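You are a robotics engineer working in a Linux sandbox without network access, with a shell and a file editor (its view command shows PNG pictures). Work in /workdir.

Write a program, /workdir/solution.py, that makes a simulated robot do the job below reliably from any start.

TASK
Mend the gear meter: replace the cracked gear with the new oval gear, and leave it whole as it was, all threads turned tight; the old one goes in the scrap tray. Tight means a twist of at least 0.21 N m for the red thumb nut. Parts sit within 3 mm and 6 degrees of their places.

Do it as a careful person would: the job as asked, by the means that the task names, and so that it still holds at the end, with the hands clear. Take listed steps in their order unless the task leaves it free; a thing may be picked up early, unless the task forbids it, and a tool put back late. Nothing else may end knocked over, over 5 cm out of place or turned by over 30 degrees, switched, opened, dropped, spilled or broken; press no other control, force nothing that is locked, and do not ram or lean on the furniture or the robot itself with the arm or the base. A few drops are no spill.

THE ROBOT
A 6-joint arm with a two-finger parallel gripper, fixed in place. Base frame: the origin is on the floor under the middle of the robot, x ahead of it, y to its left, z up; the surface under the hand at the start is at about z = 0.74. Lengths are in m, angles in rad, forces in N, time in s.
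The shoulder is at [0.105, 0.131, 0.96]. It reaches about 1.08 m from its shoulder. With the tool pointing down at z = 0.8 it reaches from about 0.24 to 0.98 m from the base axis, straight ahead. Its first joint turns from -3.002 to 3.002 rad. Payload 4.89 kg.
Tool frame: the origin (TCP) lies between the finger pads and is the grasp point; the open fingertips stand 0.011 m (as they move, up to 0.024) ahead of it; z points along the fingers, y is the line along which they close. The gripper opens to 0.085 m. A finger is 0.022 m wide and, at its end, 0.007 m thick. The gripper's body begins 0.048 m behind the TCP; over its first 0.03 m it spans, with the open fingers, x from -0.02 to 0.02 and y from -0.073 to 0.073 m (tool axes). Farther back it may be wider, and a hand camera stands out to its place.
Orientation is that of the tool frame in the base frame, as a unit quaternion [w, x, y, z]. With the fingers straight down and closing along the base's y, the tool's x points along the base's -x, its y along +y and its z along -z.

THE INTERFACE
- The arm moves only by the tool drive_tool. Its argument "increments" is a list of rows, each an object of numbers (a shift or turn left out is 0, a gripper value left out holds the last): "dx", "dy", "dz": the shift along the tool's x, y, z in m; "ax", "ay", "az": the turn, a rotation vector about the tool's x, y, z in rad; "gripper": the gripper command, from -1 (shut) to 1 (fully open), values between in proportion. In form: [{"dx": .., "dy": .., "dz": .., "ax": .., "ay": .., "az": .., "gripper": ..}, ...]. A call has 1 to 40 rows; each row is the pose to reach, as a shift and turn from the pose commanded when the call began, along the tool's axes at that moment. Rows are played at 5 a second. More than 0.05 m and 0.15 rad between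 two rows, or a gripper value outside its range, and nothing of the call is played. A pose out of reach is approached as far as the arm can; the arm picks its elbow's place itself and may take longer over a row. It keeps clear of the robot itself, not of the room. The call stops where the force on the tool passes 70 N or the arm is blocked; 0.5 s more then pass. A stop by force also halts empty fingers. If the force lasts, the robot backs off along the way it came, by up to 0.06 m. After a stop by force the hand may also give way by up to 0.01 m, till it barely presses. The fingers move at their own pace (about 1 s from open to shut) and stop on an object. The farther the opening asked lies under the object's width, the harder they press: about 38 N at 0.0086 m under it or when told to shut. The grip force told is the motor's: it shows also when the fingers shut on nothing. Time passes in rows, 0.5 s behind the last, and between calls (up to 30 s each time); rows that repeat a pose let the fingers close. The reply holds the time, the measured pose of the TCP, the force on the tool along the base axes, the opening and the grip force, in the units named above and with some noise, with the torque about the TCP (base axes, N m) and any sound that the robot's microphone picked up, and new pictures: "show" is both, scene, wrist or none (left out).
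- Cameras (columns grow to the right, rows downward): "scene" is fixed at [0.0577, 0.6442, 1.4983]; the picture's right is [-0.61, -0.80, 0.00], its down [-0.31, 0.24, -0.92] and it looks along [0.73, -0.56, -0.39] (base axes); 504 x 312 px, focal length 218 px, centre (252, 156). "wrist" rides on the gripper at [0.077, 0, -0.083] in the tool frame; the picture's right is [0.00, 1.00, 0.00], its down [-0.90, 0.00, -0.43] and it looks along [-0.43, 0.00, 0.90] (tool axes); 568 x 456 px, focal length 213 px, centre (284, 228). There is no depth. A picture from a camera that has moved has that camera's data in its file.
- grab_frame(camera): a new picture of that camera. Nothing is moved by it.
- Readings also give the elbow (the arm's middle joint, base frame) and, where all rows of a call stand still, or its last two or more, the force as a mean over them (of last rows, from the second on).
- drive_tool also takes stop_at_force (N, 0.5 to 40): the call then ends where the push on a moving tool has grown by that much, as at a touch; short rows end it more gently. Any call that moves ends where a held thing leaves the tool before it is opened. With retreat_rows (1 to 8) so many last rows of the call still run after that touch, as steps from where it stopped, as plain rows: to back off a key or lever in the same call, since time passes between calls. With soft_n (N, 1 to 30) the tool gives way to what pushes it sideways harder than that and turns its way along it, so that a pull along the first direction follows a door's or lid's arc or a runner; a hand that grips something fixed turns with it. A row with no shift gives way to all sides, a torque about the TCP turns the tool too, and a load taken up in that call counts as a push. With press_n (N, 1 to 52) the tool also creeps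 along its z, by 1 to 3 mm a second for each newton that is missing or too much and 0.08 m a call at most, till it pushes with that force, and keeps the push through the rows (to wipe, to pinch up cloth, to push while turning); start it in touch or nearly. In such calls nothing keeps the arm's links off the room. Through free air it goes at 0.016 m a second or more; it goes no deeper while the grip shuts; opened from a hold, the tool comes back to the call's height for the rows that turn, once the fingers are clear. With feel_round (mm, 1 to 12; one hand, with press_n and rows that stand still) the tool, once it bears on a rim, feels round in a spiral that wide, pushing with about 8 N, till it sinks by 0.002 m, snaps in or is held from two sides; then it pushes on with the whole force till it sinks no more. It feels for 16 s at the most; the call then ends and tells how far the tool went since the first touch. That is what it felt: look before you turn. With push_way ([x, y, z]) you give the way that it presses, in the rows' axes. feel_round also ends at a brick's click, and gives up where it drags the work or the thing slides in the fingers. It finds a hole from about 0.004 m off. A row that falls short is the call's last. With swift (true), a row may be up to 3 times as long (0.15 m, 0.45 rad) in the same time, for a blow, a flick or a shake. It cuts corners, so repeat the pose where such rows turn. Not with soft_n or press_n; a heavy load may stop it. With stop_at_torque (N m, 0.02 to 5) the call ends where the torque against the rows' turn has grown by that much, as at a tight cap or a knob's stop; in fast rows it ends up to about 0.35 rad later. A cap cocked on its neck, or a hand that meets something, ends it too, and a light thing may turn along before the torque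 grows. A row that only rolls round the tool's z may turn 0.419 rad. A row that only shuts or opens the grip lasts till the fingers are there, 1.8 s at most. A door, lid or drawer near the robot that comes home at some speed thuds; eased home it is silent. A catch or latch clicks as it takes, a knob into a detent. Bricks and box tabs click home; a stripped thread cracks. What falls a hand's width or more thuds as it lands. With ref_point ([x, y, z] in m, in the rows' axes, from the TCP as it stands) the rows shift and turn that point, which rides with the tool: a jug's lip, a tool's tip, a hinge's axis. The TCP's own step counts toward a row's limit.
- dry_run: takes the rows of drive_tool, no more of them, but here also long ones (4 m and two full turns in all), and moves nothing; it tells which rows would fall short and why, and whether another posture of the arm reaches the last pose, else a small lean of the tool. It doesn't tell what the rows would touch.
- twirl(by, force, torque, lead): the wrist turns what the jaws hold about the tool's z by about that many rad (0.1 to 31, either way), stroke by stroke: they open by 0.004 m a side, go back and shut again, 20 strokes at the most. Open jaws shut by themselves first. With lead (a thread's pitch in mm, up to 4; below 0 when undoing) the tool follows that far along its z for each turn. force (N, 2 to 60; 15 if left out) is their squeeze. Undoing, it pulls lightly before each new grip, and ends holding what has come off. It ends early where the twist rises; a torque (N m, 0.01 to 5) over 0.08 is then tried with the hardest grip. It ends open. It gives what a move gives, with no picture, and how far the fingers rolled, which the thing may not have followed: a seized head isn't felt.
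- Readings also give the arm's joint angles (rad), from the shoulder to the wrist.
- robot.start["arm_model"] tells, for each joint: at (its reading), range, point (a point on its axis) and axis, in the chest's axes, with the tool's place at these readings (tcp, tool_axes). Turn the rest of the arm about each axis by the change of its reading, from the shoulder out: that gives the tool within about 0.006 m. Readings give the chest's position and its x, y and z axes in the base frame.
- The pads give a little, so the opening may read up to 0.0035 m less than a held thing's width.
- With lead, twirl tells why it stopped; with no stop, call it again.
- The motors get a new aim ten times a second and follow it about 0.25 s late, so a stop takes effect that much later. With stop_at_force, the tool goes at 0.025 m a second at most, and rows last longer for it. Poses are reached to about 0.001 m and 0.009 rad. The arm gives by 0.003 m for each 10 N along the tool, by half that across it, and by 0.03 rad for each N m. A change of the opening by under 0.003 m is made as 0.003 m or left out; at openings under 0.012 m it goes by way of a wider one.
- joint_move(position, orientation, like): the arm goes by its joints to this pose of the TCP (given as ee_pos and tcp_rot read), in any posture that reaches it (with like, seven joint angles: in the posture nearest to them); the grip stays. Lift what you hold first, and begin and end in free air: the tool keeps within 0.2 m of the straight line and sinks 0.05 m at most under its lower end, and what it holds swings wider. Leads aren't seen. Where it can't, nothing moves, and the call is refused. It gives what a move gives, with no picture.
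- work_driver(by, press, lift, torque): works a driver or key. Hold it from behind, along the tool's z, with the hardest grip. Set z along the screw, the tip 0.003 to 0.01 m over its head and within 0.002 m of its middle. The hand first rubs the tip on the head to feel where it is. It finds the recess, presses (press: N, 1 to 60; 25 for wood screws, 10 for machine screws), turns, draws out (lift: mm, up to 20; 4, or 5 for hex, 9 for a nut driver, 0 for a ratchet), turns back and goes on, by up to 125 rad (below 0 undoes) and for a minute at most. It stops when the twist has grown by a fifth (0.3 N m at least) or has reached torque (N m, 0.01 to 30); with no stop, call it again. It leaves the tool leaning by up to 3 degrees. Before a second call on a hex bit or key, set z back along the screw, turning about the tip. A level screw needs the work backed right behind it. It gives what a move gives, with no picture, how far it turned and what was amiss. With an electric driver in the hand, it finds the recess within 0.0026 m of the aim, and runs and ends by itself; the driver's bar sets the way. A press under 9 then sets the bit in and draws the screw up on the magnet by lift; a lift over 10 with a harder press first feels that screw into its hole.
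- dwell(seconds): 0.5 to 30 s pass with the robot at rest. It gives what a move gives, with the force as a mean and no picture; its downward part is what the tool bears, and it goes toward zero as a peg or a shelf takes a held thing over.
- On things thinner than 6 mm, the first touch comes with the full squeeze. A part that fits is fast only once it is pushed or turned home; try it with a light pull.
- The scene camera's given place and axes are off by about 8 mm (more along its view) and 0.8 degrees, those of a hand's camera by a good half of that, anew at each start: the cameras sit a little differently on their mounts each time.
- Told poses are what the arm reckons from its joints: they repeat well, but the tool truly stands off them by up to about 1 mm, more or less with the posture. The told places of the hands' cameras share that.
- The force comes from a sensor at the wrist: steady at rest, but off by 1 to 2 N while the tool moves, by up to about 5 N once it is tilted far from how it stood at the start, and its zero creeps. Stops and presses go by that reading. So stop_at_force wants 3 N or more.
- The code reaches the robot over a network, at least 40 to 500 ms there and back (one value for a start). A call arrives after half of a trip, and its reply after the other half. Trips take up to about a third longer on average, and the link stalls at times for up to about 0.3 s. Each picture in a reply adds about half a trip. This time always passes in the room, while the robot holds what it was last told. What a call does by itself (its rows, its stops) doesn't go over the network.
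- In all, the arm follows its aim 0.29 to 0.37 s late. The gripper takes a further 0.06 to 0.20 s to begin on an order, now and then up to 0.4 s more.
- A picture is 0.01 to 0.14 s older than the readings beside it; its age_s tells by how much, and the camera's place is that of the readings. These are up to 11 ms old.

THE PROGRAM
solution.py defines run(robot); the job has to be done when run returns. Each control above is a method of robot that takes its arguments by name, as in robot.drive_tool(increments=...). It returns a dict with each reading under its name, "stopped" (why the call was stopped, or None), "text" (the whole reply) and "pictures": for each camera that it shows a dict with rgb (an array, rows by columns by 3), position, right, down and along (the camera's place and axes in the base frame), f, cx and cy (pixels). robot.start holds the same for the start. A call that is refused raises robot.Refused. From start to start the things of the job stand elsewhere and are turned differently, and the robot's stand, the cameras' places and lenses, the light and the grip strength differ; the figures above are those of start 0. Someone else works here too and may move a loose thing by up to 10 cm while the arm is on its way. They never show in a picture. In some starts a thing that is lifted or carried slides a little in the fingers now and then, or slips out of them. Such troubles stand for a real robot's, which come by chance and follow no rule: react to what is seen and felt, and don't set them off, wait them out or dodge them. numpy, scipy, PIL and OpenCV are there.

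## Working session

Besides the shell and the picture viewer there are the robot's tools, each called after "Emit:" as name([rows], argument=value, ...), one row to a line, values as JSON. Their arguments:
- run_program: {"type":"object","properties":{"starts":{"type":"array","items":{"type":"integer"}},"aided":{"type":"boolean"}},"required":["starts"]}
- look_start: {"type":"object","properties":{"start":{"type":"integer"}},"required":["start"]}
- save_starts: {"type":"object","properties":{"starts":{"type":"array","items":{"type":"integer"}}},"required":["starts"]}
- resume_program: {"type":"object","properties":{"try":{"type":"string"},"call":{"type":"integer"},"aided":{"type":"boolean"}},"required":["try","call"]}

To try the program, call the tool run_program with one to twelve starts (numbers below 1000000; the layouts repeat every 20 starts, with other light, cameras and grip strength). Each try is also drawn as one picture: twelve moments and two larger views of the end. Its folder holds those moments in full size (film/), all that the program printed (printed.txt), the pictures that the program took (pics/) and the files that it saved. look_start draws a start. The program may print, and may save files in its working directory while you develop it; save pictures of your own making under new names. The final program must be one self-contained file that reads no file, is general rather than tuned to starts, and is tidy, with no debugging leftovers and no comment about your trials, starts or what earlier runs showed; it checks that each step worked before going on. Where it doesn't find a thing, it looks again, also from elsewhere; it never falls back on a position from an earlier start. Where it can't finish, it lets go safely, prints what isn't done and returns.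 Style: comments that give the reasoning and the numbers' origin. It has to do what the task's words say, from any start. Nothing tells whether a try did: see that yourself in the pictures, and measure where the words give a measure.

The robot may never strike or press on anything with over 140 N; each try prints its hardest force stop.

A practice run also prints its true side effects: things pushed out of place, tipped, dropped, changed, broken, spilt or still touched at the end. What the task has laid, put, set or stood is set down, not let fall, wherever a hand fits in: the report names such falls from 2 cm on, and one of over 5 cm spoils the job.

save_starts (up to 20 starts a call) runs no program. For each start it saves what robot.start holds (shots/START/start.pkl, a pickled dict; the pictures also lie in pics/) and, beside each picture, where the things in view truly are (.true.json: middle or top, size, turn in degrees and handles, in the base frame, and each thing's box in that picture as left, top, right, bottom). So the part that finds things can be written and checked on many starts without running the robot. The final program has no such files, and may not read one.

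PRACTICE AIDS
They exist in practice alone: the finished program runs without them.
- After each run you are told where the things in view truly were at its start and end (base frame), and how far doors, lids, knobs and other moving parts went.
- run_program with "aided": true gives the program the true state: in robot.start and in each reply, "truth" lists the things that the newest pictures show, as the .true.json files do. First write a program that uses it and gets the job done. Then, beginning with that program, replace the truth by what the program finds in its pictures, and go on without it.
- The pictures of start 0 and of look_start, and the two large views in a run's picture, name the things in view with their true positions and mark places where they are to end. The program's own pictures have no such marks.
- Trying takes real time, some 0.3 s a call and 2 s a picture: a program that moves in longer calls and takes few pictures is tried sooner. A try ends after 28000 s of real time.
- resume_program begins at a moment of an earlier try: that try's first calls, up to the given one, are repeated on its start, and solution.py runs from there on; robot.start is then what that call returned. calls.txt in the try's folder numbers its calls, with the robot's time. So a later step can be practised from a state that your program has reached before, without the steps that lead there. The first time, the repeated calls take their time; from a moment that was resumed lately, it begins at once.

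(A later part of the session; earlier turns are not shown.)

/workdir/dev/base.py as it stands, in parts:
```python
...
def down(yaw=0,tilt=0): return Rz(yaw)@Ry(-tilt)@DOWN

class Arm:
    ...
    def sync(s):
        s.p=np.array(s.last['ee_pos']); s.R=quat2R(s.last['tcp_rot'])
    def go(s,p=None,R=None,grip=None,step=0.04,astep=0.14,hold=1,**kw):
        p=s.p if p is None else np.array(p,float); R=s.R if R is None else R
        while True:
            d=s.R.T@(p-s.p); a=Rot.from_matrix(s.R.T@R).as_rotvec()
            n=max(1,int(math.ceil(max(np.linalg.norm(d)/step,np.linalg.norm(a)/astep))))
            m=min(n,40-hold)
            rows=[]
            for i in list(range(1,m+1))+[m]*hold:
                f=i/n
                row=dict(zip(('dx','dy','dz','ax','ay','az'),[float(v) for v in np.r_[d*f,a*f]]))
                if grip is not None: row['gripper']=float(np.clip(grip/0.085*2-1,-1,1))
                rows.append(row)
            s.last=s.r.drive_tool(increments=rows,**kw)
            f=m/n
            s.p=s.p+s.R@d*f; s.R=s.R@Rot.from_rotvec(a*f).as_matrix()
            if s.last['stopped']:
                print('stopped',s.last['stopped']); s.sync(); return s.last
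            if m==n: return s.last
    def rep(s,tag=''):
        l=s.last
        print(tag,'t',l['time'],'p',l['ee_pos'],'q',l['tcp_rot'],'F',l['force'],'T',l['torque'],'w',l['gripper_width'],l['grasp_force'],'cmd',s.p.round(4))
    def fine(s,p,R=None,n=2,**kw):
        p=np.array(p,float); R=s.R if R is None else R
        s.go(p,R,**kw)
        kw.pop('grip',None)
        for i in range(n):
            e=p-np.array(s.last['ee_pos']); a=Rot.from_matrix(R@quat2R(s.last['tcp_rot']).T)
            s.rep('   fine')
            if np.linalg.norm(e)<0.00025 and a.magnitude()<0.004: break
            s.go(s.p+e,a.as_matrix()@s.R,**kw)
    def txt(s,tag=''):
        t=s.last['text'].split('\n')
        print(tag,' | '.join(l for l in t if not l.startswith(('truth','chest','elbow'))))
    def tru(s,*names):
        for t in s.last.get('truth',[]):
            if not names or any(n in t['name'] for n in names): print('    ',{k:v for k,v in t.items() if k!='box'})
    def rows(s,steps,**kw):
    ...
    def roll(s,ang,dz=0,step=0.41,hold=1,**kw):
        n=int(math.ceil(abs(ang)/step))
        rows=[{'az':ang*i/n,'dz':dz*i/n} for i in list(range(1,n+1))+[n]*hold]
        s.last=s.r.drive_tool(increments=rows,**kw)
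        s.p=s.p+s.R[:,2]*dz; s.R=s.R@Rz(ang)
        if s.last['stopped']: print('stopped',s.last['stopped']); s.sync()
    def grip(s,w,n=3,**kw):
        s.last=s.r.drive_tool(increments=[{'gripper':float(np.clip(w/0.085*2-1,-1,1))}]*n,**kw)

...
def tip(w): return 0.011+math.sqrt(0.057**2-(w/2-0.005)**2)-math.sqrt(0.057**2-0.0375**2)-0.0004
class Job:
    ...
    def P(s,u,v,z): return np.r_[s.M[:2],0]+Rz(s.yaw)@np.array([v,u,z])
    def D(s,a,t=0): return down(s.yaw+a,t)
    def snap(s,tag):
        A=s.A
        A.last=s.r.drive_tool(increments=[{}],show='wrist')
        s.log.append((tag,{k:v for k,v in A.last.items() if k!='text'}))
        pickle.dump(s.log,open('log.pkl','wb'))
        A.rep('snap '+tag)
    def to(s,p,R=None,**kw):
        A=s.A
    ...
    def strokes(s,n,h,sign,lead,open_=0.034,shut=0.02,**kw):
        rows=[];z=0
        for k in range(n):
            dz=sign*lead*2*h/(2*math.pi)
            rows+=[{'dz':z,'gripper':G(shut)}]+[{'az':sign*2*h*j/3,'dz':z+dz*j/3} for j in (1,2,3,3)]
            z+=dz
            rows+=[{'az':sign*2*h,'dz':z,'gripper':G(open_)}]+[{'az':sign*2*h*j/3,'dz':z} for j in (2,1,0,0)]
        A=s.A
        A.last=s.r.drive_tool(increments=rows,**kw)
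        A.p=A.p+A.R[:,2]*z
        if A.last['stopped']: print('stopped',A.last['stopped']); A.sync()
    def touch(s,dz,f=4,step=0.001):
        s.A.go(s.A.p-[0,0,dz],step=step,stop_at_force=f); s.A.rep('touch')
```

View /tmp/a.png

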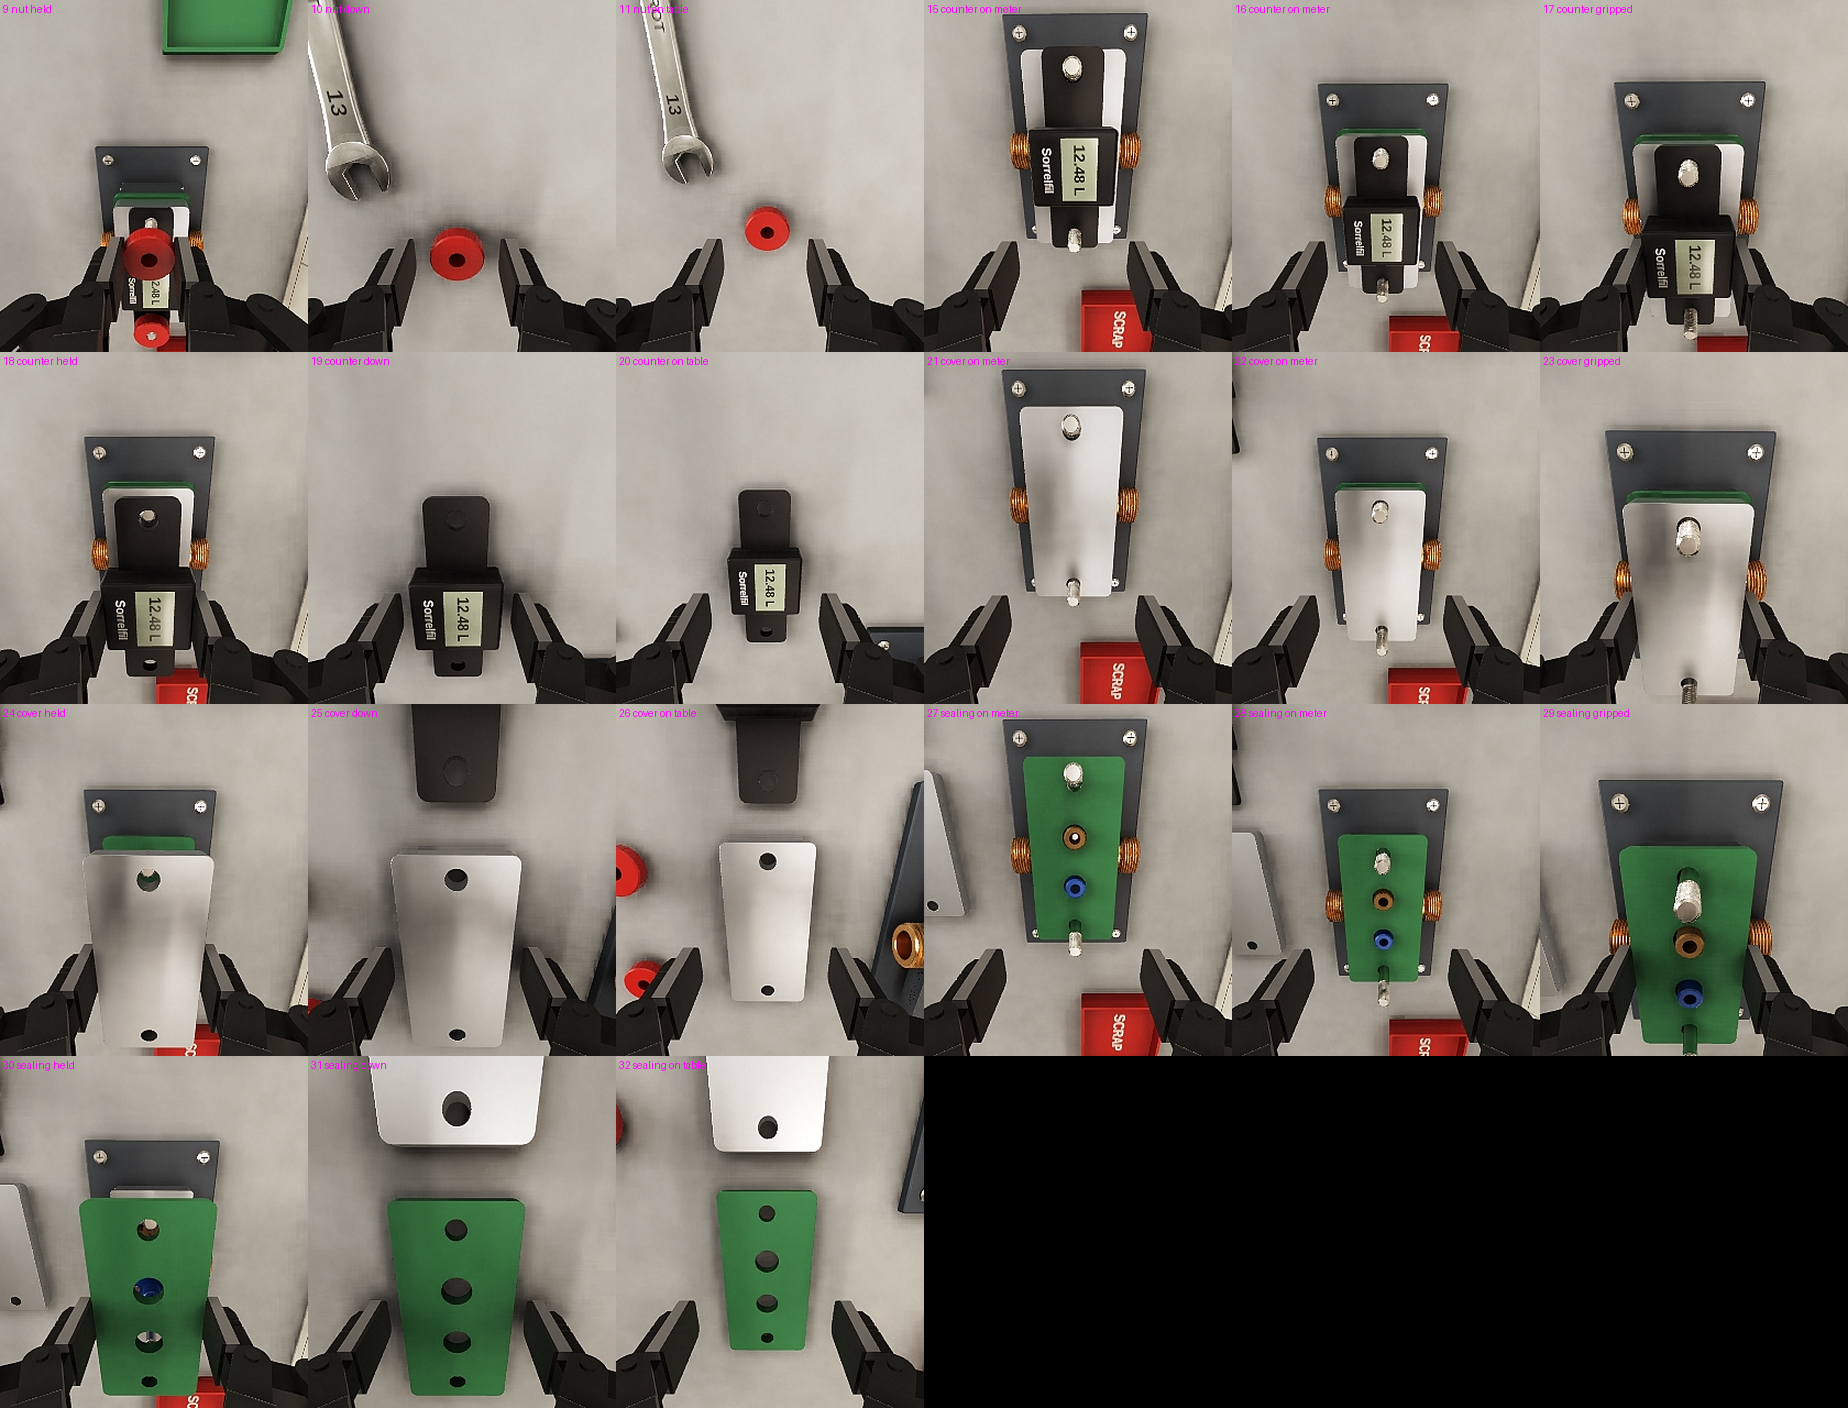

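View /tmp/b.png

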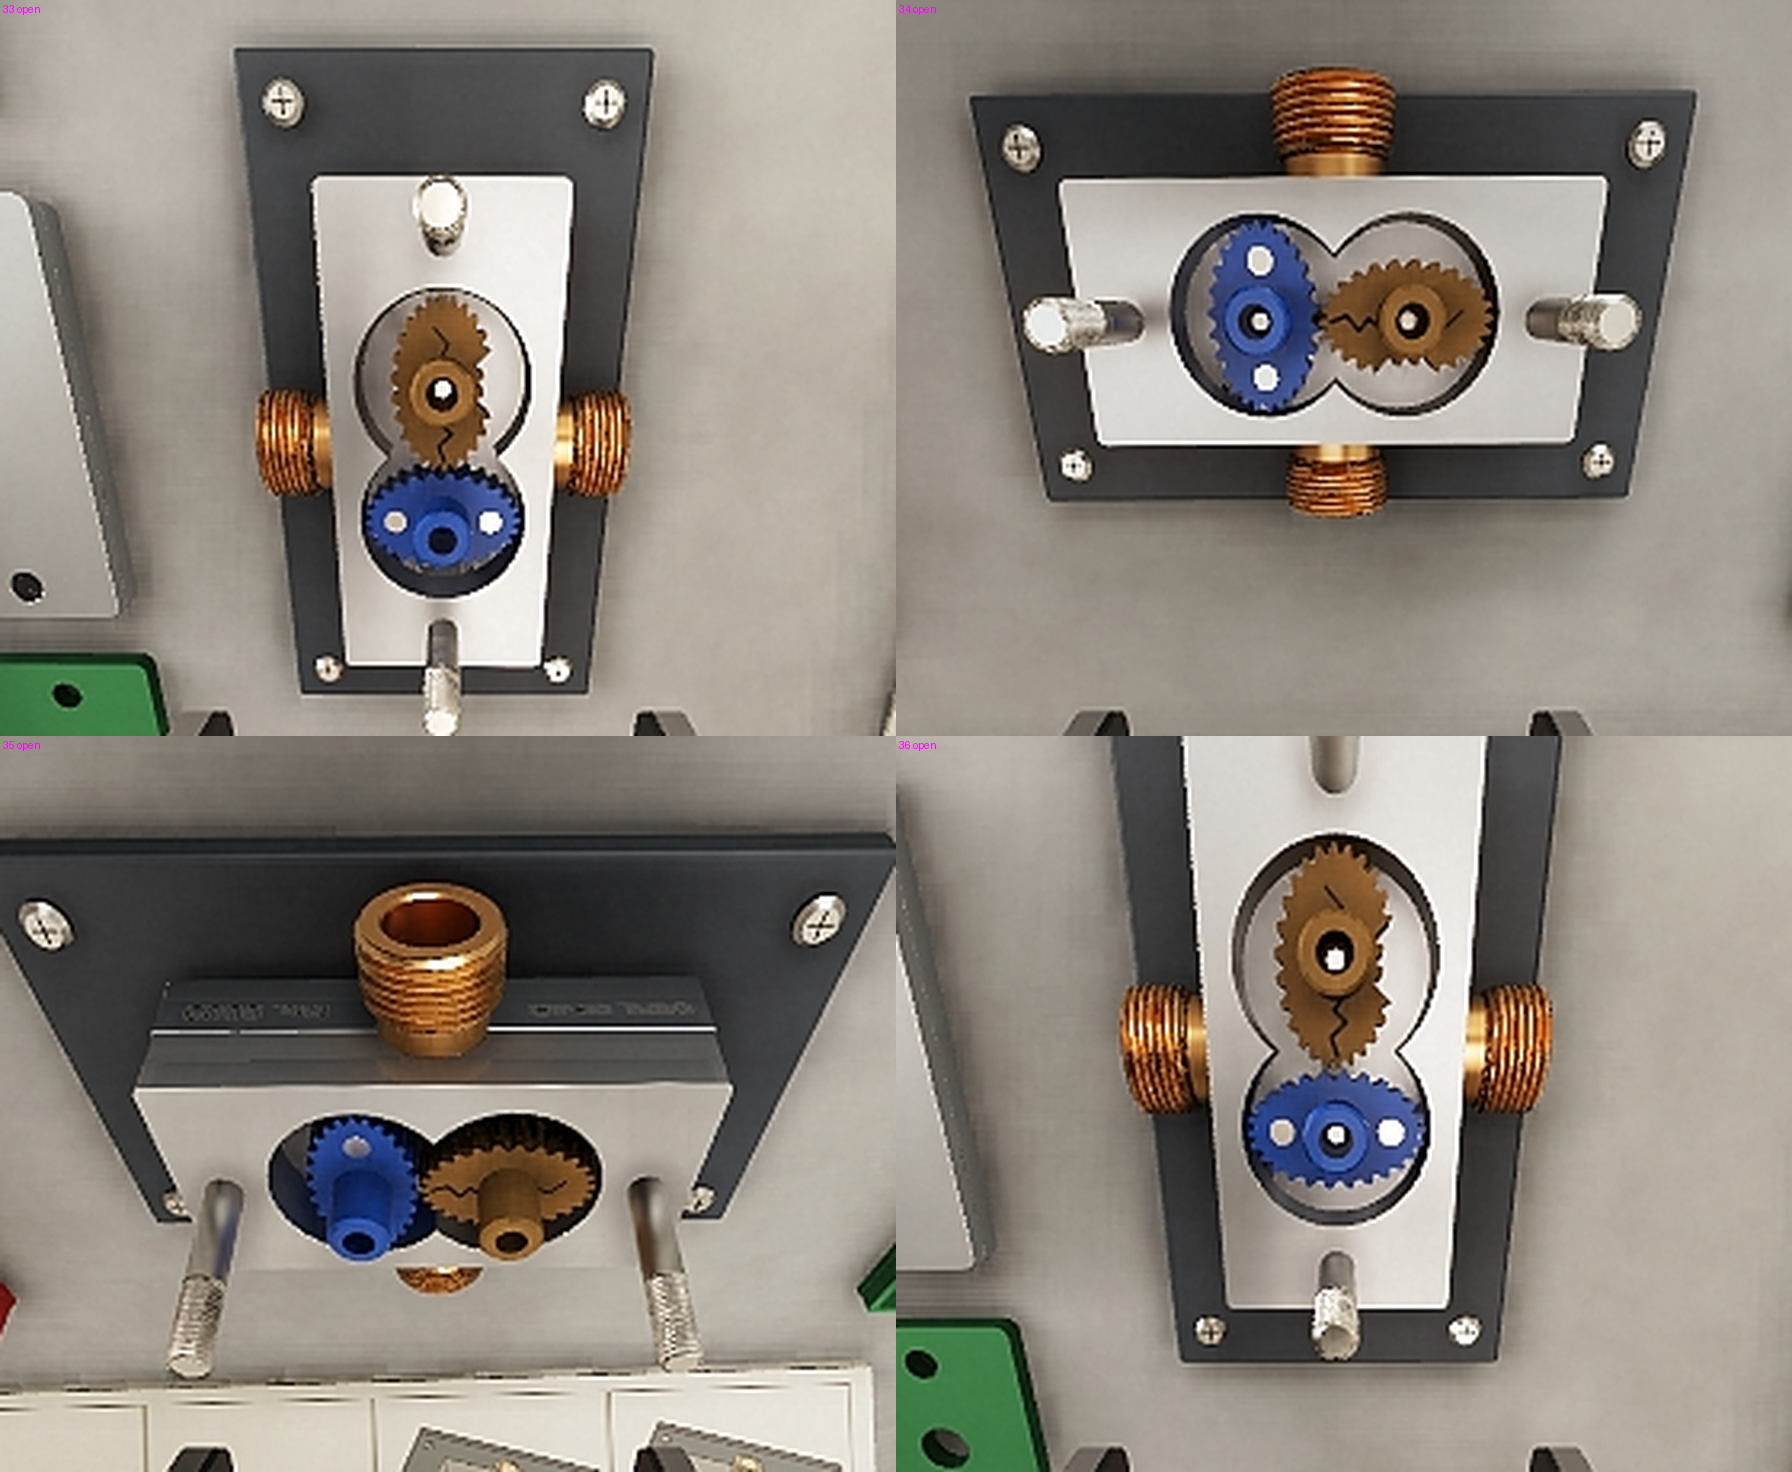

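```bash
cd /workdir; python3 - <<'EOF'
s=open('dev/base.py').read()
s=s.replace("""        print(tag,'t',l['time'],'p',l['ee_pos'],'q',l['tcp_rot'],'F',l['force'],'T',l['torque'],'w',l['gripper_width'],l['grasp_force'],'cmd',s.p.round(4))""",
"""        snd=[x for x in l['text'].split('\\n') if 'sound' in x or 'hear' in x]
        print(tag,l['time'],l['ee_pos'],'F',l['force'],'Tz',l['torque'][2],'w',l['gripper_width'],'S' if l['stopped'] else '',snd or '')""")
s=s.replace("print('stopped',s.last['stopped'])","print('stopped',s.last['stopped'][:70])").replace("print('stopped',A.last['stopped'])","print('stopped',A.last['stopped'][:70])")
s=s.replace("print('    ',{k:v for k,v in t.items() if k!='box'})","print('    ',t['name'],t.get('centre'),t.get('yaw'),t.get('tilt'),t.get('foot_top_z'))")
s=s.replace("            s.rep('   fine')\n","").replace("        A.rep('snap '+tag)\n","")
open('dev/base.py','w').write(s)
EOF
cat dev/base.py > solution.py; cat >> solution.py <<'EOF'
def run(robot):
    J=Job(robot,[0.67,0.14,0.74],0); A=J.A; P=J.P; D=J.D; Q=math.pi/2
    def where(name,near=None):
        c=[t for t in A.last['truth'] if name in t['name'] and 'centre' in t]
        if near is not None: c.sort(key=lambda t:np.linalg.norm(np.array(t['centre'][:2])-near[:2]))
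        return np.array(c[0]['centre']),math.radians(c[0]['yaw'])
    J.to(P(0.0155,0,0.86),D(-Q),grip=0.024)
    A.fine(P(0.0155,0,0.8075),D(-Q),n=1); A.grip(0); A.rep('grip'); J.snap('old gripped')
    A.go(P(0.0155,0,0.875),step=0.006,stop_at_force=12); J.snap('old held'); A.tru('gear','rotor')
    J.to(P(-0.215,0.05,0.875)); J.to(P(-0.215,0.05,0.79)); J.touch(0.008); A.grip(0.03); J.to(P(-0.215,0.05,0.83)); J.snap('scrap'); A.tru('cracked')
    J.to(P(-0.215,0.05,0.87)); 
    J.to(P(-0.03,0,0.86)); J.snap('empty'); J.to(P(0,0.06,0.86),D(0)); J.snap('empty'); J.to(P(0,-0.01,0.86),D(0,0.5)); J.snap('empty')
    g=np.array([0.666,0.47,0]); yaw=math.radians(-74)
    J.to(g+[0.05,0,0.86],D(0),grip=0.04); J.snap('new')
    J.to(g+[0,0,0.81],down(yaw)); J.snap('new')
    A.fine(g+[0,0,0.7815],down(yaw),n=1); A.grip(0); A.rep('grip'); J.snap('new gripped')
    A.go(g+[0,0,0.80]); J.snap('new held'); A.go(g+[0,0,0.875])
    J.to(P(0.0155,0,0.875),D(-Q)); A.fine(P(0.0155,0,0.84),D(-Q)); J.snap('new over'); A.tru('oval')
    J.touch(0.036,5); J.snap('new in'); A.tru('oval','rotor'); A.grip(0.024); A.go(A.p+[0,0,0.05]); J.snap('new in'); A.tru('oval','rotor')
    for name,w,foot,zt,slot in (('counter',0.044,0.804,0.810,(0.13,-0.125)),('cover',0.052,0.790,0.793,(0,-0.125)),('sealing',0.056,0.782,0.7835,(-0.13,-0.125)))[::-1]:
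        J.to(P(*slot,0.86),D(-Q),grip=w+0.014); J.to(P(*slot,0.80)); J.snap(name+' on table')
        c,y=where(name); zg=zt+tip(w)
        A.fine([c[0],c[1],zg-foot+0.74],D(-Q),n=1); A.grip(0); A.rep('grip')
        J.to(P(*slot,zg+0.834-foot)); A.fine(P(0,0,zg+0.829-foot),D(-Q)); J.snap(name+' over'); A.tru(name)
        J.touch(0.833-foot,6); J.snap(name+' in'); A.tru(name); A.grip(w+0.014); J.to(P(0,0,0.86)); J.snap(name+' in'); A.tru(name,'oval')
    h=0.6
    for u,slot in ((0.045,(0.04,-0.21)),):
        J.to(P(*slot,0.86),D(-Q),grip=0.045); J.to(P(*slot,0.80)); J.snap('nut on table')
        c,y=where('nut',P(*slot,0))
        A.fine([c[0],c[1],0.7705],D(-Q),n=1); A.grip(0); A.rep('grip')
        J.to(P(*slot,0.862)); A.fine(P(u,0,0.859),D(-Q)); J.snap('nut over'); A.tru('nut')
        J.touch(0.014,4); J.snap('nut on'); A.tru('nut')
        A.grip(0.034); A.roll(-h); J.snap('nut on'); A.tru('nut')
EOF
```

```text
(no output)
```

Emit:
resume_program(try="007_start0", call=151, aided=true)

```text
start 0: the program ran to its end; ended at 589 s after 107 calls; force stops 0; side effects: none; picture: runs/008_start0/film.png
truly, at the start (base frame, m): oval gear middle [0.666, 0.47, 0.755], turned -74.0 degrees; sealing plate middle [0.67, 0.14, 0.786], turned -90.0 degrees; bearing cover middle [0.67, 0.14, 0.797], turned -90.0 degrees; counter head middle [0.67, 0.14, 0.814], turned -90.0 degrees; red thumb nut middle [0.67, 0.185, 0.818], turned -90.0 degrees; red thumb nut middle [0.67, 0.095, 0.818], turned -90.0 degrees; scrap tray top [0.72, -0.075, 0.744], turned -90.0 degrees; scrap tray middle [0.72, -0.075, 0.751], turned -90.0 degrees; red lead middle [0.601, -0.292, 0.743]; red plug middle [0.708, -0.26, 0.746], turned -90.0 degrees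; spanner middle [0.41, 0.295, 0.744], turned -87.0 degrees; gear meter leaflet middle [0.916, 0.115, 0.873], turned -87.0 degrees; red plug middle [0.708, -0.324, 0.746], turned -90.0 degrees
truly, at the end (base frame, m): sealing plate middle [0.67, 0.141, 0.786], turned -90.0 degrees; bearing cover middle [0.67, 0.14, 0.797], turned -90.0 degrees; counter head middle [0.67, 0.14, 0.814], turned -90.0 degrees; red thumb nut middle [0.67, 0.185, 0.825], turned 17.0 degrees; red thumb nut middle [0.459, 0.101, 0.748], turned 2.0 degrees; cracked gear middle [0.72, -0.075, 0.759], turned -90.0 degrees; scrap tray top [0.72, -0.075, 0.744], turned -90.0 degrees; green spares tray middle [0.72, 0.345, 0.745], turned -90.0 degrees; gear meter leaflet middle [0.916, 0.115, 0.873], turned -87.0 degrees; scrap tray middle [0.72, -0.075, 0.751], turned -90.0 degrees; spanner middle [0.41, 0.295, 0.744], turned -87.0 degrees
F [-0.1, 0.2, 0.1] Tz 0.02 w 0.0128  
     oval gear [0.67, 0.156, 0.814] -89.0 0 [0.799, 0.83]
stopped stopped in row 38: the force on the tool changed by as much as was ask
touch 469.5 [0.6704, 0.1556, 0.8077] F [0.0, 0.2, 0.0] Tz 0.02 w 0.0128 S 
     oval gear [0.67, 0.156, 0.782] -89.0 0 [0.766, 0.797]
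     magnet rotor [0.67, 0.125, 0.781] 0.0 0 [0.766, 0.797]
     oval gear [0.67, 0.156, 0.781] -89.0 0 [0.766, 0.797]
     magnet rotor [0.67, 0.125, 0.781] 0.0 0 [0.766, 0.797]
grip 483.2 [0.545, 0.0094, 0.7615] F [-0.3, 0.5, 0.6] Tz 0.01 w 0.0559  
     sealing plate [0.67, 0.141, 0.833] -89.0 0 [0.829, 0.837]
stopped stopped in row 13: the force on the tool changed by as much as was ask
touch 502.2 [0.6706, 0.1397, 0.804] F [-0.6, 0.3, 0.0] Tz 0.01 w 0.0559 S 
     sealing plate [0.67, 0.141, 0.787] -90.0 0 [0.782, 0.791]
     oval gear [0.67, 0.156, 0.781] -89.0 0 [0.766, 0.797]
     sealing plate [0.67, 0.141, 0.786] -90.0 0 [0.782, 0.79]
grip 515.9 [0.546, 0.1411, 0.7636] F [-0.2, 0.7, -0.5] Tz 0.01 w 0.052  
     bearing cover [0.671, 0.14, 0.836] -90.0 0 [0.829, 0.843]
stopped stopped in row 5: the force on the tool changed by as much as was aske
touch 533.2 [0.6707, 0.14, 0.8141] F [-0.5, 0.3, 0.5] Tz 0.01 w 0.052 S 
     bearing cover [0.67, 0.14, 0.798] -90.0 0 [0.79, 0.805]
     oval gear [0.67, 0.156, 0.781] -89.0 0 [0.766, 0.797]
     bearing cover [0.67, 0.14, 0.797] -90.0 0 [0.79, 0.804]
grip 546.9 [0.5449, 0.2703, 0.7691] F [-0.4, 0.4, -0.1] Tz 0.03 w 0.044  
     counter head [0.67, 0.14, 0.838] -90.0 0 [0.828, 0.848]
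stopped stopped in row 28: the force on the tool changed by as much as was ask
touch 560.0 [0.6703, 0.1401, 0.8337] F [0.2, 0.3, -0.2] Tz 0.03 w 0.044 S 
     counter head [0.67, 0.14, 0.815] -90.0 0 [0.804, 0.825]
     oval gear [0.67, 0.156, 0.781] -89.0 0 [0.766, 0.797]
     counter head [0.67, 0.14, 0.814] -90.0 0 [0.804, 0.824]
grip 573.9 [0.4596, 0.1798, 0.7702] F [-0.1, 0.2, -0.3] Tz 0.03 w 0.0272  
     red thumb nut [0.67, 0.185, 0.836] 18.0 1 [0.828, 0.844]
     red thumb nut [0.459, 0.101, 0.748] 2.0 0 [0.74, 0.755]
stopped stopped in row 13: the force on the tool changed by as much as was ask
touch 584.3 [0.6701, 0.1853, 0.8485] F [-0.6, 0.5, 0.0] Tz 0.04 w 0.0272 S 
     red thumb nut [0.67, 0.185, 0.825] 18.0 0 [0.818, 0.833]
     red thumb nut [0.459, 0.101, 0.748] 2.0 0 [0.74, 0.755]
     red thumb nut [0.67, 0.185, 0.825] 17.0 0 [0.818, 0.833]
     red thumb nut [0.459, 0.101, 0.748] 2.0 0 [0.74, 0.755]
```

```bash
cd /workdir; tail -1 runs/008_start0/calls.txt; cat dev/base.py > solution.py; cat >> solution.py <<'EOF'
def run(robot):
    J=Job(robot,[0.67,0.14,0.74],0); A=J.A; P=J.P; D=J.D; Q=math.pi/2
    def tru():
        J.snap('x'); t=[t for t in A.last['truth'] if 'nut' in t['name'] and t['centre'][0]>0.6][0]; print('   ',t['centre'],t['yaw'],t['foot_top_z'])
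    h=0.6
    A.roll(2*h); A.rep('start')
    for i in range(9):
        J.strokes(3,h,1,0.00125); A.rep('3')
        if i in (0,1,2,8): tru()
    done=False
    for k in range(10):
        A.grip(0.02); out=[]
        for i in range(8):
            A.roll(0.15,dz=0.00003,hold=2); out.append(A.last['torque'][2])
            if abs(out[-1])>0.1: done=True; break
        print(k,out,A.last['force']); 
        if done: break
        A.grip(0.034); A.roll(-1.2)
    tru()
    for i in range(30):
        A.roll(0.03,hold=3); A.rep('tight'); 
        if abs(A.last['torque'][2])>0.45: break
    tru(); A.txt()
    A.grip(0.034); tru()
EOF
```

```text
258 589.3 s drive_tool
```

Emit:
resume_program(try="008_start0", call=258, aided=true)

```text
start 0: the program ran to its end; ended at 638 s after 37 calls; force stops 0; side effects: none; picture: runs/009_start0/film.png
truly, at the start (base frame, m): oval gear middle [0.666, 0.47, 0.755], turned -74.0 degrees; sealing plate middle [0.67, 0.14, 0.786], turned -90.0 degrees; bearing cover middle [0.67, 0.14, 0.797], turned -90.0 degrees; counter head middle [0.67, 0.14, 0.814], turned -90.0 degrees; red thumb nut middle [0.67, 0.185, 0.818], turned -90.0 degrees; red thumb nut middle [0.67, 0.095, 0.818], turned -90.0 degrees; scrap tray top [0.72, -0.075, 0.744], turned -90.0 degrees; scrap tray middle [0.72, -0.075, 0.751], turned -90.0 degrees; red lead middle [0.601, -0.292, 0.743]; red plug middle [0.708, -0.26, 0.746], turned -90.0 degrees; spanner middle [0.41, 0.295, 0.744], turned -87.0 degrees; gear meter leaflet middle [0.916, 0.115, 0.873], turned -87.0 degrees; red plug middle [0.708, -0.324, 0.746], turned -90.0 degrees
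truly, at the end (base frame, m): sealing plate middle [0.67, 0.141, 0.786], turned -90.0 degrees; bearing cover middle [0.67, 0.14, 0.797], turned -90.0 degrees; counter head middle [0.67, 0.14, 0.814], turned -90.0 degrees; red thumb nut middle [0.67, 0.186, 0.825], turned 101.0 degrees; red thumb nut middle [0.459, 0.101, 0.748], turned 2.0 degrees; cracked gear middle [0.72, -0.075, 0.759], turned -90.0 degrees; scrap tray top [0.72, -0.075, 0.744], turned -90.0 degrees; green spares tray middle [0.72, 0.345, 0.745], turned -90.0 degrees; gear meter leaflet middle [0.916, 0.115, 0.873], turned -87.0 degrees; scrap tray middle [0.72, -0.075, 0.751], turned -90.0 degrees; spanner middle [0.41, 0.295, 0.744], turned -87.0 degrees
start 590.9 [0.6706, 0.1853, 0.8484] F [-0.1, 0.9, 0.2] Tz 0.01 w 0.0343  
3 592.9 [0.6704, 0.1854, 0.8484] F [-0.5, 4.4, -0.2] Tz 0.04 w 0.0275  
    [0.67, 0.185, 0.825] -29.0 [0.818, 0.833]
3 595.1 [0.6704, 0.1854, 0.8484] F [-0.5, 5.1, -0.2] Tz 0.04 w 0.0275  
    [0.67, 0.185, 0.825] -29.0 [0.818, 0.833]
3 597.3 [0.6704, 0.1853, 0.8484] F [-0.9, 8.1, -0.1] Tz 0.05 w 0.0275  
    [0.67, 0.185, 0.825] -30.0 [0.818, 0.833]
3 599.5 [0.6704, 0.1852, 0.8483] F [-0.8, 8.0, 0.0] Tz 0.05 w 0.0275  
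3 600.7 [0.6705, 0.185, 0.8482] F [-1.4, 12.0, 0.0] Tz 0.05 w 0.0275  
3 601.8 [0.6705, 0.185, 0.8482] F [0.6, 14.2, 0.3] Tz 0.04 w 0.0275  
3 603.0 [0.6705, 0.1849, 0.8482] F [-1.6, 15.8, 0.4] Tz 0.04 w 0.0275  
3 604.2 [0.6703, 0.1846, 0.848] F [1.4, 18.6, -0.1] Tz 0.04 w 0.0275  
3 605.3 [0.6702, 0.1846, 0.848] F [1.0, 21.2, -0.3] Tz 0.04 w 0.0275  
    [0.67, 0.185, 0.825] -31.0 [0.818, 0.833]
0 [0.05, 0.02, 0.05, 0.04, 0.04, 0.03, 0.03, 0.01] [2.1, 46.6, 0.2]
1 [0.39] [-17.4, -8.2, 6.6]
    [0.67, 0.186, 0.826] 80.0 [0.818, 0.833]
tight 625.3 [0.6657, 0.1637, 0.8498] F [-20.8, -9.7, 7.1] Tz 0.42 w 0.0219  
tight 626.9 [0.666, 0.1622, 0.8496] F [-18.7, -13.4, 6.1] Tz 0.37 w 0.0216  
tight 628.5 [0.6664, 0.1612, 0.8494] F [-18.5, -16.4, 6.5] Tz 0.36 w 0.0213  
tight 630.0 [0.666, 0.1609, 0.8494] F [-19.3, -16.2, 6.4] Tz 0.42 w 0.0213  
tight 631.6 [0.666, 0.1605, 0.8495] F [-18.5, -16.5, 6.6] Tz 0.42 w 0.0207  
tight 633.2 [0.6656, 0.1602, 0.8495] F [-21.8, -18.4, 7.3] Tz 0.49 w 0.0213  
    [0.67, 0.186, 0.825] 98.0 [0.818, 0.833]
 time: 634.1 | ee_pos: [0.6656, 0.1602, 0.8495] | tcp_rot: [-0.02, 0.878, 0.479, -0.005] | force: [-21.9, -18.2, 6.9] | mean force: [-21.88, -18.51, 6.95] | torque: [-0.48, 0.46, 0.48] | gripper_width: 0.0213 | grasp_force: 4.1 | joint angles: [0.031, 0.506, 0.0, 1.717, 2.197, 1.539, 2.175] | joints allow a turn about the tool's z of: [0.873, -5.236]
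    [0.67, 0.186, 0.825] 101.0 [0.818, 0.833]
```

```bash
cd /workdir; head -30 runs/009_start0/printed.txt
```

```text
start 590.9 [0.6706, 0.1853, 0.8484] F [-0.1, 0.9, 0.2] Tz 0.01 w 0.0343  
3 592.9 [0.6704, 0.1854, 0.8484] F [-0.5, 4.4, -0.2] Tz 0.04 w 0.0275  
    [0.67, 0.185, 0.825] -29.0 [0.818, 0.833]
3 595.1 [0.6704, 0.1854, 0.8484] F [-0.5, 5.1, -0.2] Tz 0.04 w 0.0275  
    [0.67, 0.185, 0.825] -29.0 [0.818, 0.833]
3 597.3 [0.6704, 0.1853, 0.8484] F [-0.9, 8.1, -0.1] Tz 0.05 w 0.0275  
    [0.67, 0.185, 0.825] -30.0 [0.818, 0.833]
3 599.5 [0.6704, 0.1852, 0.8483] F [-0.8, 8.0, 0.0] Tz 0.05 w 0.0275  
3 600.7 [0.6705, 0.185, 0.8482] F [-1.4, 12.0, 0.0] Tz 0.05 w 0.0275  
3 601.8 [0.6705, 0.185, 0.8482] F [0.6, 14.2, 0.3] Tz 0.04 w 0.0275  
3 603.0 [0.6705, 0.1849, 0.8482] F [-1.6, 15.8, 0.4] Tz 0.04 w 0.0275  
3 604.2 [0.6703, 0.1846, 0.848] F [1.4, 18.6, -0.1] Tz 0.04 w 0.0275  
3 605.3 [0.6702, 0.1846, 0.848] F [1.0, 21.2, -0.3] Tz 0.04 w 0.0275  
    [0.67, 0.185, 0.825] -31.0 [0.818, 0.833]
0 [0.05, 0.02, 0.05, 0.04, 0.04, 0.03, 0.03, 0.01] [2.1, 46.6, 0.2]
1 [0.39] [-17.4, -8.2, 6.6]
    [0.67, 0.186, 0.826] 80.0 [0.818, 0.833]
tight 625.3 [0.6657, 0.1637, 0.8498] F [-20.8, -9.7, 7.1] Tz 0.42 w 0.0219  
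tight 626.9 [0.666, 0.1622, 0.8496] F [-18.7, -13.4, 6.1] Tz 0.37 w 0.0216  
tight 628.5 [0.6664, 0.1612, 0.8494] F [-18.5, -16.4, 6.5] Tz 0.36 w 0.0213  
tight 630.0 [0.666, 0.1609, 0.8494] F [-19.3, -16.2, 6.4] Tz 0.42 w 0.0213  
tight 631.6 [0.666, 0.1605, 0.8495] F [-18.5, -16.5, 6.6] Tz 0.42 w 0.0207  
tight 633.2 [0.6656, 0.1602, 0.8495] F [-21.8, -18.4, 7.3] Tz 0.49 w 0.0213  
    [0.67, 0.186, 0.825] 98.0 [0.818, 0.833]
 time: 634.1 | ee_pos: [0.6656, 0.1602, 0.8495] | tcp_rot: [-0.02, 0.878, 0.479, -0.005] | force: [-21.9, -18.2, 6.9] | mean force: [-21.88, -18.51, 6.95] | torque: [-0.48, 0.46, 0.48] | gripper_width: 0.0213 | grasp_force: 4.1 | joint angles: [0.031, 0.506, 0.0, 1.717, 2.197, 1.539, 2.175] | joints allow a turn about the tool's z of: [0.873, -5.236]
    [0.67, 0.186, 0.825] 101.0 [0.818, 0.833]
```

```bash
cd /workdir; sed -i "s/    A.roll(2\*h); A.rep('start')/    A.rep('start')/" solution.py
```

```text
(no output)
```

Emit:
resume_program(try="008_start0", call=258, aided=true)

```text
start 0: the program ran to its end; ended at 808 s after 98 calls; force stops 0; side effects: gm counter is still touched; picture: runs/010_start0/film.png
truly, at the start (base frame, m): oval gear middle [0.666, 0.47, 0.755], turned -74.0 degrees; sealing plate middle [0.67, 0.14, 0.786], turned -90.0 degrees; bearing cover middle [0.67, 0.14, 0.797], turned -90.0 degrees; counter head middle [0.67, 0.14, 0.814], turned -90.0 degrees; red thumb nut middle [0.67, 0.185, 0.818], turned -90.0 degrees; red thumb nut middle [0.67, 0.095, 0.818], turned -90.0 degrees; scrap tray top [0.72, -0.075, 0.744], turned -90.0 degrees; scrap tray middle [0.72, -0.075, 0.751], turned -90.0 degrees; red lead middle [0.601, -0.292, 0.743]; red plug middle [0.708, -0.26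, 0.746], turned -90.0 degrees; spanner middle [0.41, 0.295, 0.744], turned -87.0 degrees; gear meter leaflet middle [0.916, 0.115, 0.873], turned -87.0 degrees; red plug middle [0.708, -0.324, 0.746], turned -90.0 degrees
truly, at the end (base frame, m): sealing plate middle [0.67, 0.141, 0.786], turned -90.0 degrees; bearing cover middle [0.67, 0.14, 0.797], turned -90.0 degrees; counter head middle [0.67, 0.14, 0.814], turned -90.0 degrees; red thumb nut middle [0.67, 0.185, 0.818], turned -13.0 degrees; red thumb nut middle [0.459, 0.101, 0.748], turned 2.0 degrees; cracked gear middle [0.72, -0.075, 0.759], turned -90.0 degrees; scrap tray top [0.72, -0.075, 0.744], turned -90.0 degrees; green spares tray middle [0.72, 0.345, 0.745], turned -90.0 degrees; gear meter leaflet middle [0.916, 0.115, 0.873], turned -87.0 degrees; scrap tray middle [0.72, -0.075, 0.751], turned -90.0 degrees; spanner middle [0.41, 0.295, 0.744], turned -87.0 degrees
759.9 [0.67, 0.1853, 0.842] F [0.3, -0.3, -0.9] Tz 0.13 w 0.0275  
tight 761.5 [0.67, 0.1853, 0.842] F [-0.4, 0.7, -0.9] Tz 0.17 w 0.0275  
tight 763.1 [0.67, 0.1853, 0.842] F [0.6, 1.1, -0.5] Tz 0.12 w 0.0275  
tight 764.6 [0.67, 0.1853, 0.842] F [1.5, 1.0, -0.8] Tz 0.16 w 0.0275  
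tight 766.2 [0.67, 0.1853, 0.842] F [0.5, 0.7, -0.7] Tz 0.17 w 0.0281  
tight 767.8 [0.67, 0.1854, 0.842] F [-1.0, 0.1, 1.1] Tz 0.22 w 0.0281  
tight 769.3 [0.67, 0.1854, 0.842] F [-1.0, 0.3, 0.7] Tz 0.17 w 0.0281  
tight 770.9 [0.67, 0.1855, 0.842] F [-0.3, 0.7, -0.8] Tz 0.16 w 0.0281  
tight 772.5 [0.67, 0.1854, 0.842] F [-1.7, 0.1, 1.5] Tz 0.17 w 0.0281  
tight 774.0 [0.67, 0.1855, 0.842] F [0.0, 0.3, 0.1] Tz 0.11 w 0.0281  
tight 775.6 [0.67, 0.1854, 0.8419] F [0.1, 0.9, -0.3] Tz 0.13 w 0.0281  
tight 777.1 [0.67, 0.1854, 0.8419] F [0.9, 1.2, -0.7] Tz 0.07 w 0.0281  
tight 778.7 [0.67, 0.1854, 0.8419] F [-0.4, 0.3, 1.2] Tz 0.04 w 0.0275  
tight 780.3 [0.67, 0.1853, 0.8419] F [-3.9, 1.0, 1.4] Tz 0.04 w 0.0275  
tight 781.9 [0.6698, 0.1854, 0.8419] F [1.2, 1.5, -0.2] Tz -0.02 w 0.0275  
tight 784.1 [0.6699, 0.1854, 0.8419] F [-0.6, 3.6, -0.4] Tz -0.01 w 0.0272  
tight 785.7 [0.6699, 0.1854, 0.8419] F [-1.9, 3.5, -0.2] Tz 0.06 w 0.0272  
tight 787.3 [0.6699, 0.1853, 0.8419] F [-3.8, 2.2, 1.3] Tz 0.12 w 0.0269  
tight 788.9 [0.6699, 0.1853, 0.8419] F [-4.0, 1.9, 2.3] Tz 0.16 w 0.0272  
tight 790.4 [0.6699, 0.1853, 0.8419] F [-1.0, 2.4, -0.2] Tz 0.19 w 0.0272  
tight 792.0 [0.6699, 0.1855, 0.8418] F [-4.4, 2.4, 3.0] Tz 0.2 w 0.0272  
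tight 793.5 [0.6701, 0.1855, 0.8418] F [-1.8, 2.7, -0.1] Tz 0.22 w 0.0275  
tight 795.1 [0.6701, 0.1855, 0.8419] F [-3.9, 1.9, 0.4] Tz 0.17 w 0.0275  
tight 796.7 [0.6702, 0.1856, 0.8418] F [-0.3, 0.4, -0.1] Tz 0.16 w 0.0275  
tight 799.1 [0.6702, 0.1856, 0.8418] F [-0.6, 0.8, -0.8] Tz 0.2 w 0.0275  
tight 800.7 [0.6703, 0.1857, 0.8418] F [-0.5, 0.3, -3.9] Tz 0.28 w 0.0275  
tight 802.2 [0.6706, 0.1858, 0.8419] F [0.7, 1.2, -4.0] Tz 0.29 w 0.0275  
tight 803.8 [0.6707, 0.1859, 0.8418] F [2.2, 2.7, -3.8] Tz 0.3 w 0.0281  
    [0.67, 0.185, 0.818] -13.0 [0.81, 0.825]
 time: 804.8 | ee_pos: [0.6707, 0.1859, 0.8418] | tcp_rot: [0.004, 0.982, 0.188, 0.001] | force: [2.3, 2.6, -3.9] | mean force: [2.37, 2.77, -4.05] | torque: [0.02, -0.05, 0.27] | gripper_width: 0.0281 | grasp_force: 23.6 | joint angles: [0.087, 0.532, 0.0, 1.705, 2.241, 1.578, 2.848] | joints allow a turn about the tool's z of: [0.175, -5.76]
    [0.67, 0.185, 0.818] -13.0 [0.81, 0.825]
```

```bash
cd /workdir; head -12 runs/010_start0/printed.txt
```

```text
start 589.3 [0.6703, 0.1853, 0.8485] F [-0.1, -0.1, -0.6] Tz 0.02 w 0.0343  
3 599.0 [0.6701, 0.1851, 0.8481] F [-0.2, 0.2, -0.3] Tz 0.02 w 0.034  
    [0.67, 0.185, 0.825] 173.0 [0.817, 0.832]
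3 610.0 [0.6701, 0.1853, 0.8474] F [-0.2, 0.4, -0.2] Tz 0.01 w 0.034  
    [0.67, 0.185, 0.824] -33.0 [0.816, 0.831]
3 620.4 [0.6704, 0.1847, 0.8466] F [0.4, -0.1, -0.7] Tz 0.02 w 0.0337  
    [0.67, 0.185, 0.823] 122.0 [0.816, 0.831]
3 631.1 [0.6703, 0.1851, 0.8452] F [-0.1, 0.7, -0.1] Tz 0.04 w 0.0343  
3 640.3 [0.6706, 0.1853, 0.8452] F [-0.2, 0.5, -0.6] Tz 0.01 w 0.0343  
3 650.3 [0.6704, 0.1852, 0.8448] F [-0.4, 0.4, -0.5] Tz 0.03 w 0.0337  
3 659.8 [0.6699, 0.185, 0.8437] F [0.3, 0.1, 0.1] Tz 0.01 w 0.034  
3 669.5 [0.6705, 0.1853, 0.8428] F [-0.2, 0.3, -0.1] Tz 0.02 w 0.034  
```

```bash
cd /workdir; sed -n 13,30p runs/010_start0/printed.txt; wc -l runs/010_start0/calls.txt; sed -n 258,275p runs/010_start0/calls.txt
```

```text
3 678.9 [0.6707, 0.185, 0.8424] F [0.4, 0.6, -0.3] Tz 0.02 w 0.0337  
    [0.67, 0.185, 0.819] -27.0 [0.812, 0.827]
0 [0.04, 0.03, 0.05, 0.06, 0.05, 0.03, 0.04, 0.03] [-0.5, 0.1, -0.2]
1 [0.06, 0.05, 0.06, 0.06, 0.04, 0.04, 0.04, 0.04] [0.1, 0.4, -0.5]
2 [0.04, 0.03, 0.01, 0.03, 0.01, 0.0, 0.01, 0.03] [0.2, 1.0, 0.6]
3 [0.04, 0.02, 0.04, 0.04, 0.02, 0.02, 0.03, 0.04] [-0.6, 1.1, -0.4]
4 [0.05, 0.06, 0.06, 0.09, 0.08, 0.15] [0.1, -0.1, 0.2]
    [0.67, 0.185, 0.818] 6.0 [0.81, 0.825]
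tight 756.8 [0.67, 0.1853, 0.842] F [2.6, 0.7, -0.5] Tz 0.12 w 0.0275  
tight 758.4 [0.67, 0.1853, 0.842] F [1.6, 0.9, -0.4] Tz 0.11 w 0.0275  
tight 759.9 [0.67, 0.1853, 0.842] F [0.3, -0.3, -0.9] Tz 0.13 w 0.0275  
tight 761.5 [0.67, 0.1853, 0.842] F [-0.4, 0.7, -0.9] Tz 0.17 w 0.0275  
tight 763.1 [0.67, 0.1853, 0.842] F [0.6, 1.1, -0.5] Tz 0.12 w 0.0275  
tight 764.6 [0.67, 0.1853, 0.842] F [1.5, 1.0, -0.8] Tz 0.16 w 0.0275  
tight 766.2 [0.67, 0.1853, 0.842] F [0.5, 0.7, -0.7] Tz 0.17 w 0.0281  
tight 767.8 [0.67, 0.1854, 0.842] F [-1.0, 0.1, 1.1] Tz 0.22 w 0.0281  
tight 769.3 [0.67, 0.1854, 0.842] F [-1.0, 0.3, 0.7] Tz 0.17 w 0.0281  
tight 770.9 [0.67, 0.1855, 0.842] F [-0.3, 0.7, -0.8] Tz 0.16 w 0.0281  
356 runs/010_start0/calls.txt
258 589.3 s drive_tool
259 599.0 s drive_tool
260 600.0 s drive_tool
261 610.0 s drive_tool
262 611.0 s drive_tool
263 620.4 s drive_tool
264 621.4 s drive_tool
265 631.1 s drive_tool
266 640.3 s drive_tool
267 650.3 s drive_tool
268 659.8 s drive_tool
269 669.5 s drive_tool
270 678.9 s drive_tool
271 679.8 s drive_tool
272 681.7 s drive_tool
273 683.0 s drive_tool
274 684.4 s drive_tool
275 685.8 s drive_tool
```

```bash
cd /workdir; cat dev/base.py > solution.py; cat >> solution.py <<'EOF'
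def run(robot):
    J=Job(robot,[0.67,0.14,0.74],0); A=J.A; P=J.P; D=J.D; Q=math.pi/2
    def tru():
        J.snap('x'); t=[t for t in A.last['truth'] if 'nut' in t['name'] and t['centre'][0]>0.6][0]; print('   ',t['yaw'],t['foot_top_z'])
    h=0.6
    A.rep('start'); tru()
    A.fine(P(0.045,0,0.839),D(-Q+h))
    for k in range(3):
        A.grip(0.0); out=[]; print('grip',A.last['grasp_force'])
        for i in range(12):
            A.roll(0.1,hold=0); out.append((A.last['torque'][2],round(A.last['gripper_width']*1000,1)))
        print(k,out,A.last['force']); tru()
        A.grip(0.034); print('zero',A.last['torque']); A.roll(-1.2)
    for k in range(2):
        A.grip(0.0); A.roll(1.2,hold=0); A.rep('fast'); tru()
        A.grip(0.034); A.roll(-1.2)
    A.grip(0.0); A.roll(1.0,step=0.1,hold=0,stop_at_torque=0.25); A.txt('stop'); tru()
    A.grip(0.034); A.go(R=D(-Q+h))
    A.last=robot.twirl(by=1.0,torque=0.3,force=40); A.txt('twirl'); A.sync(); tru()
EOF
```

```text
(no output)
```

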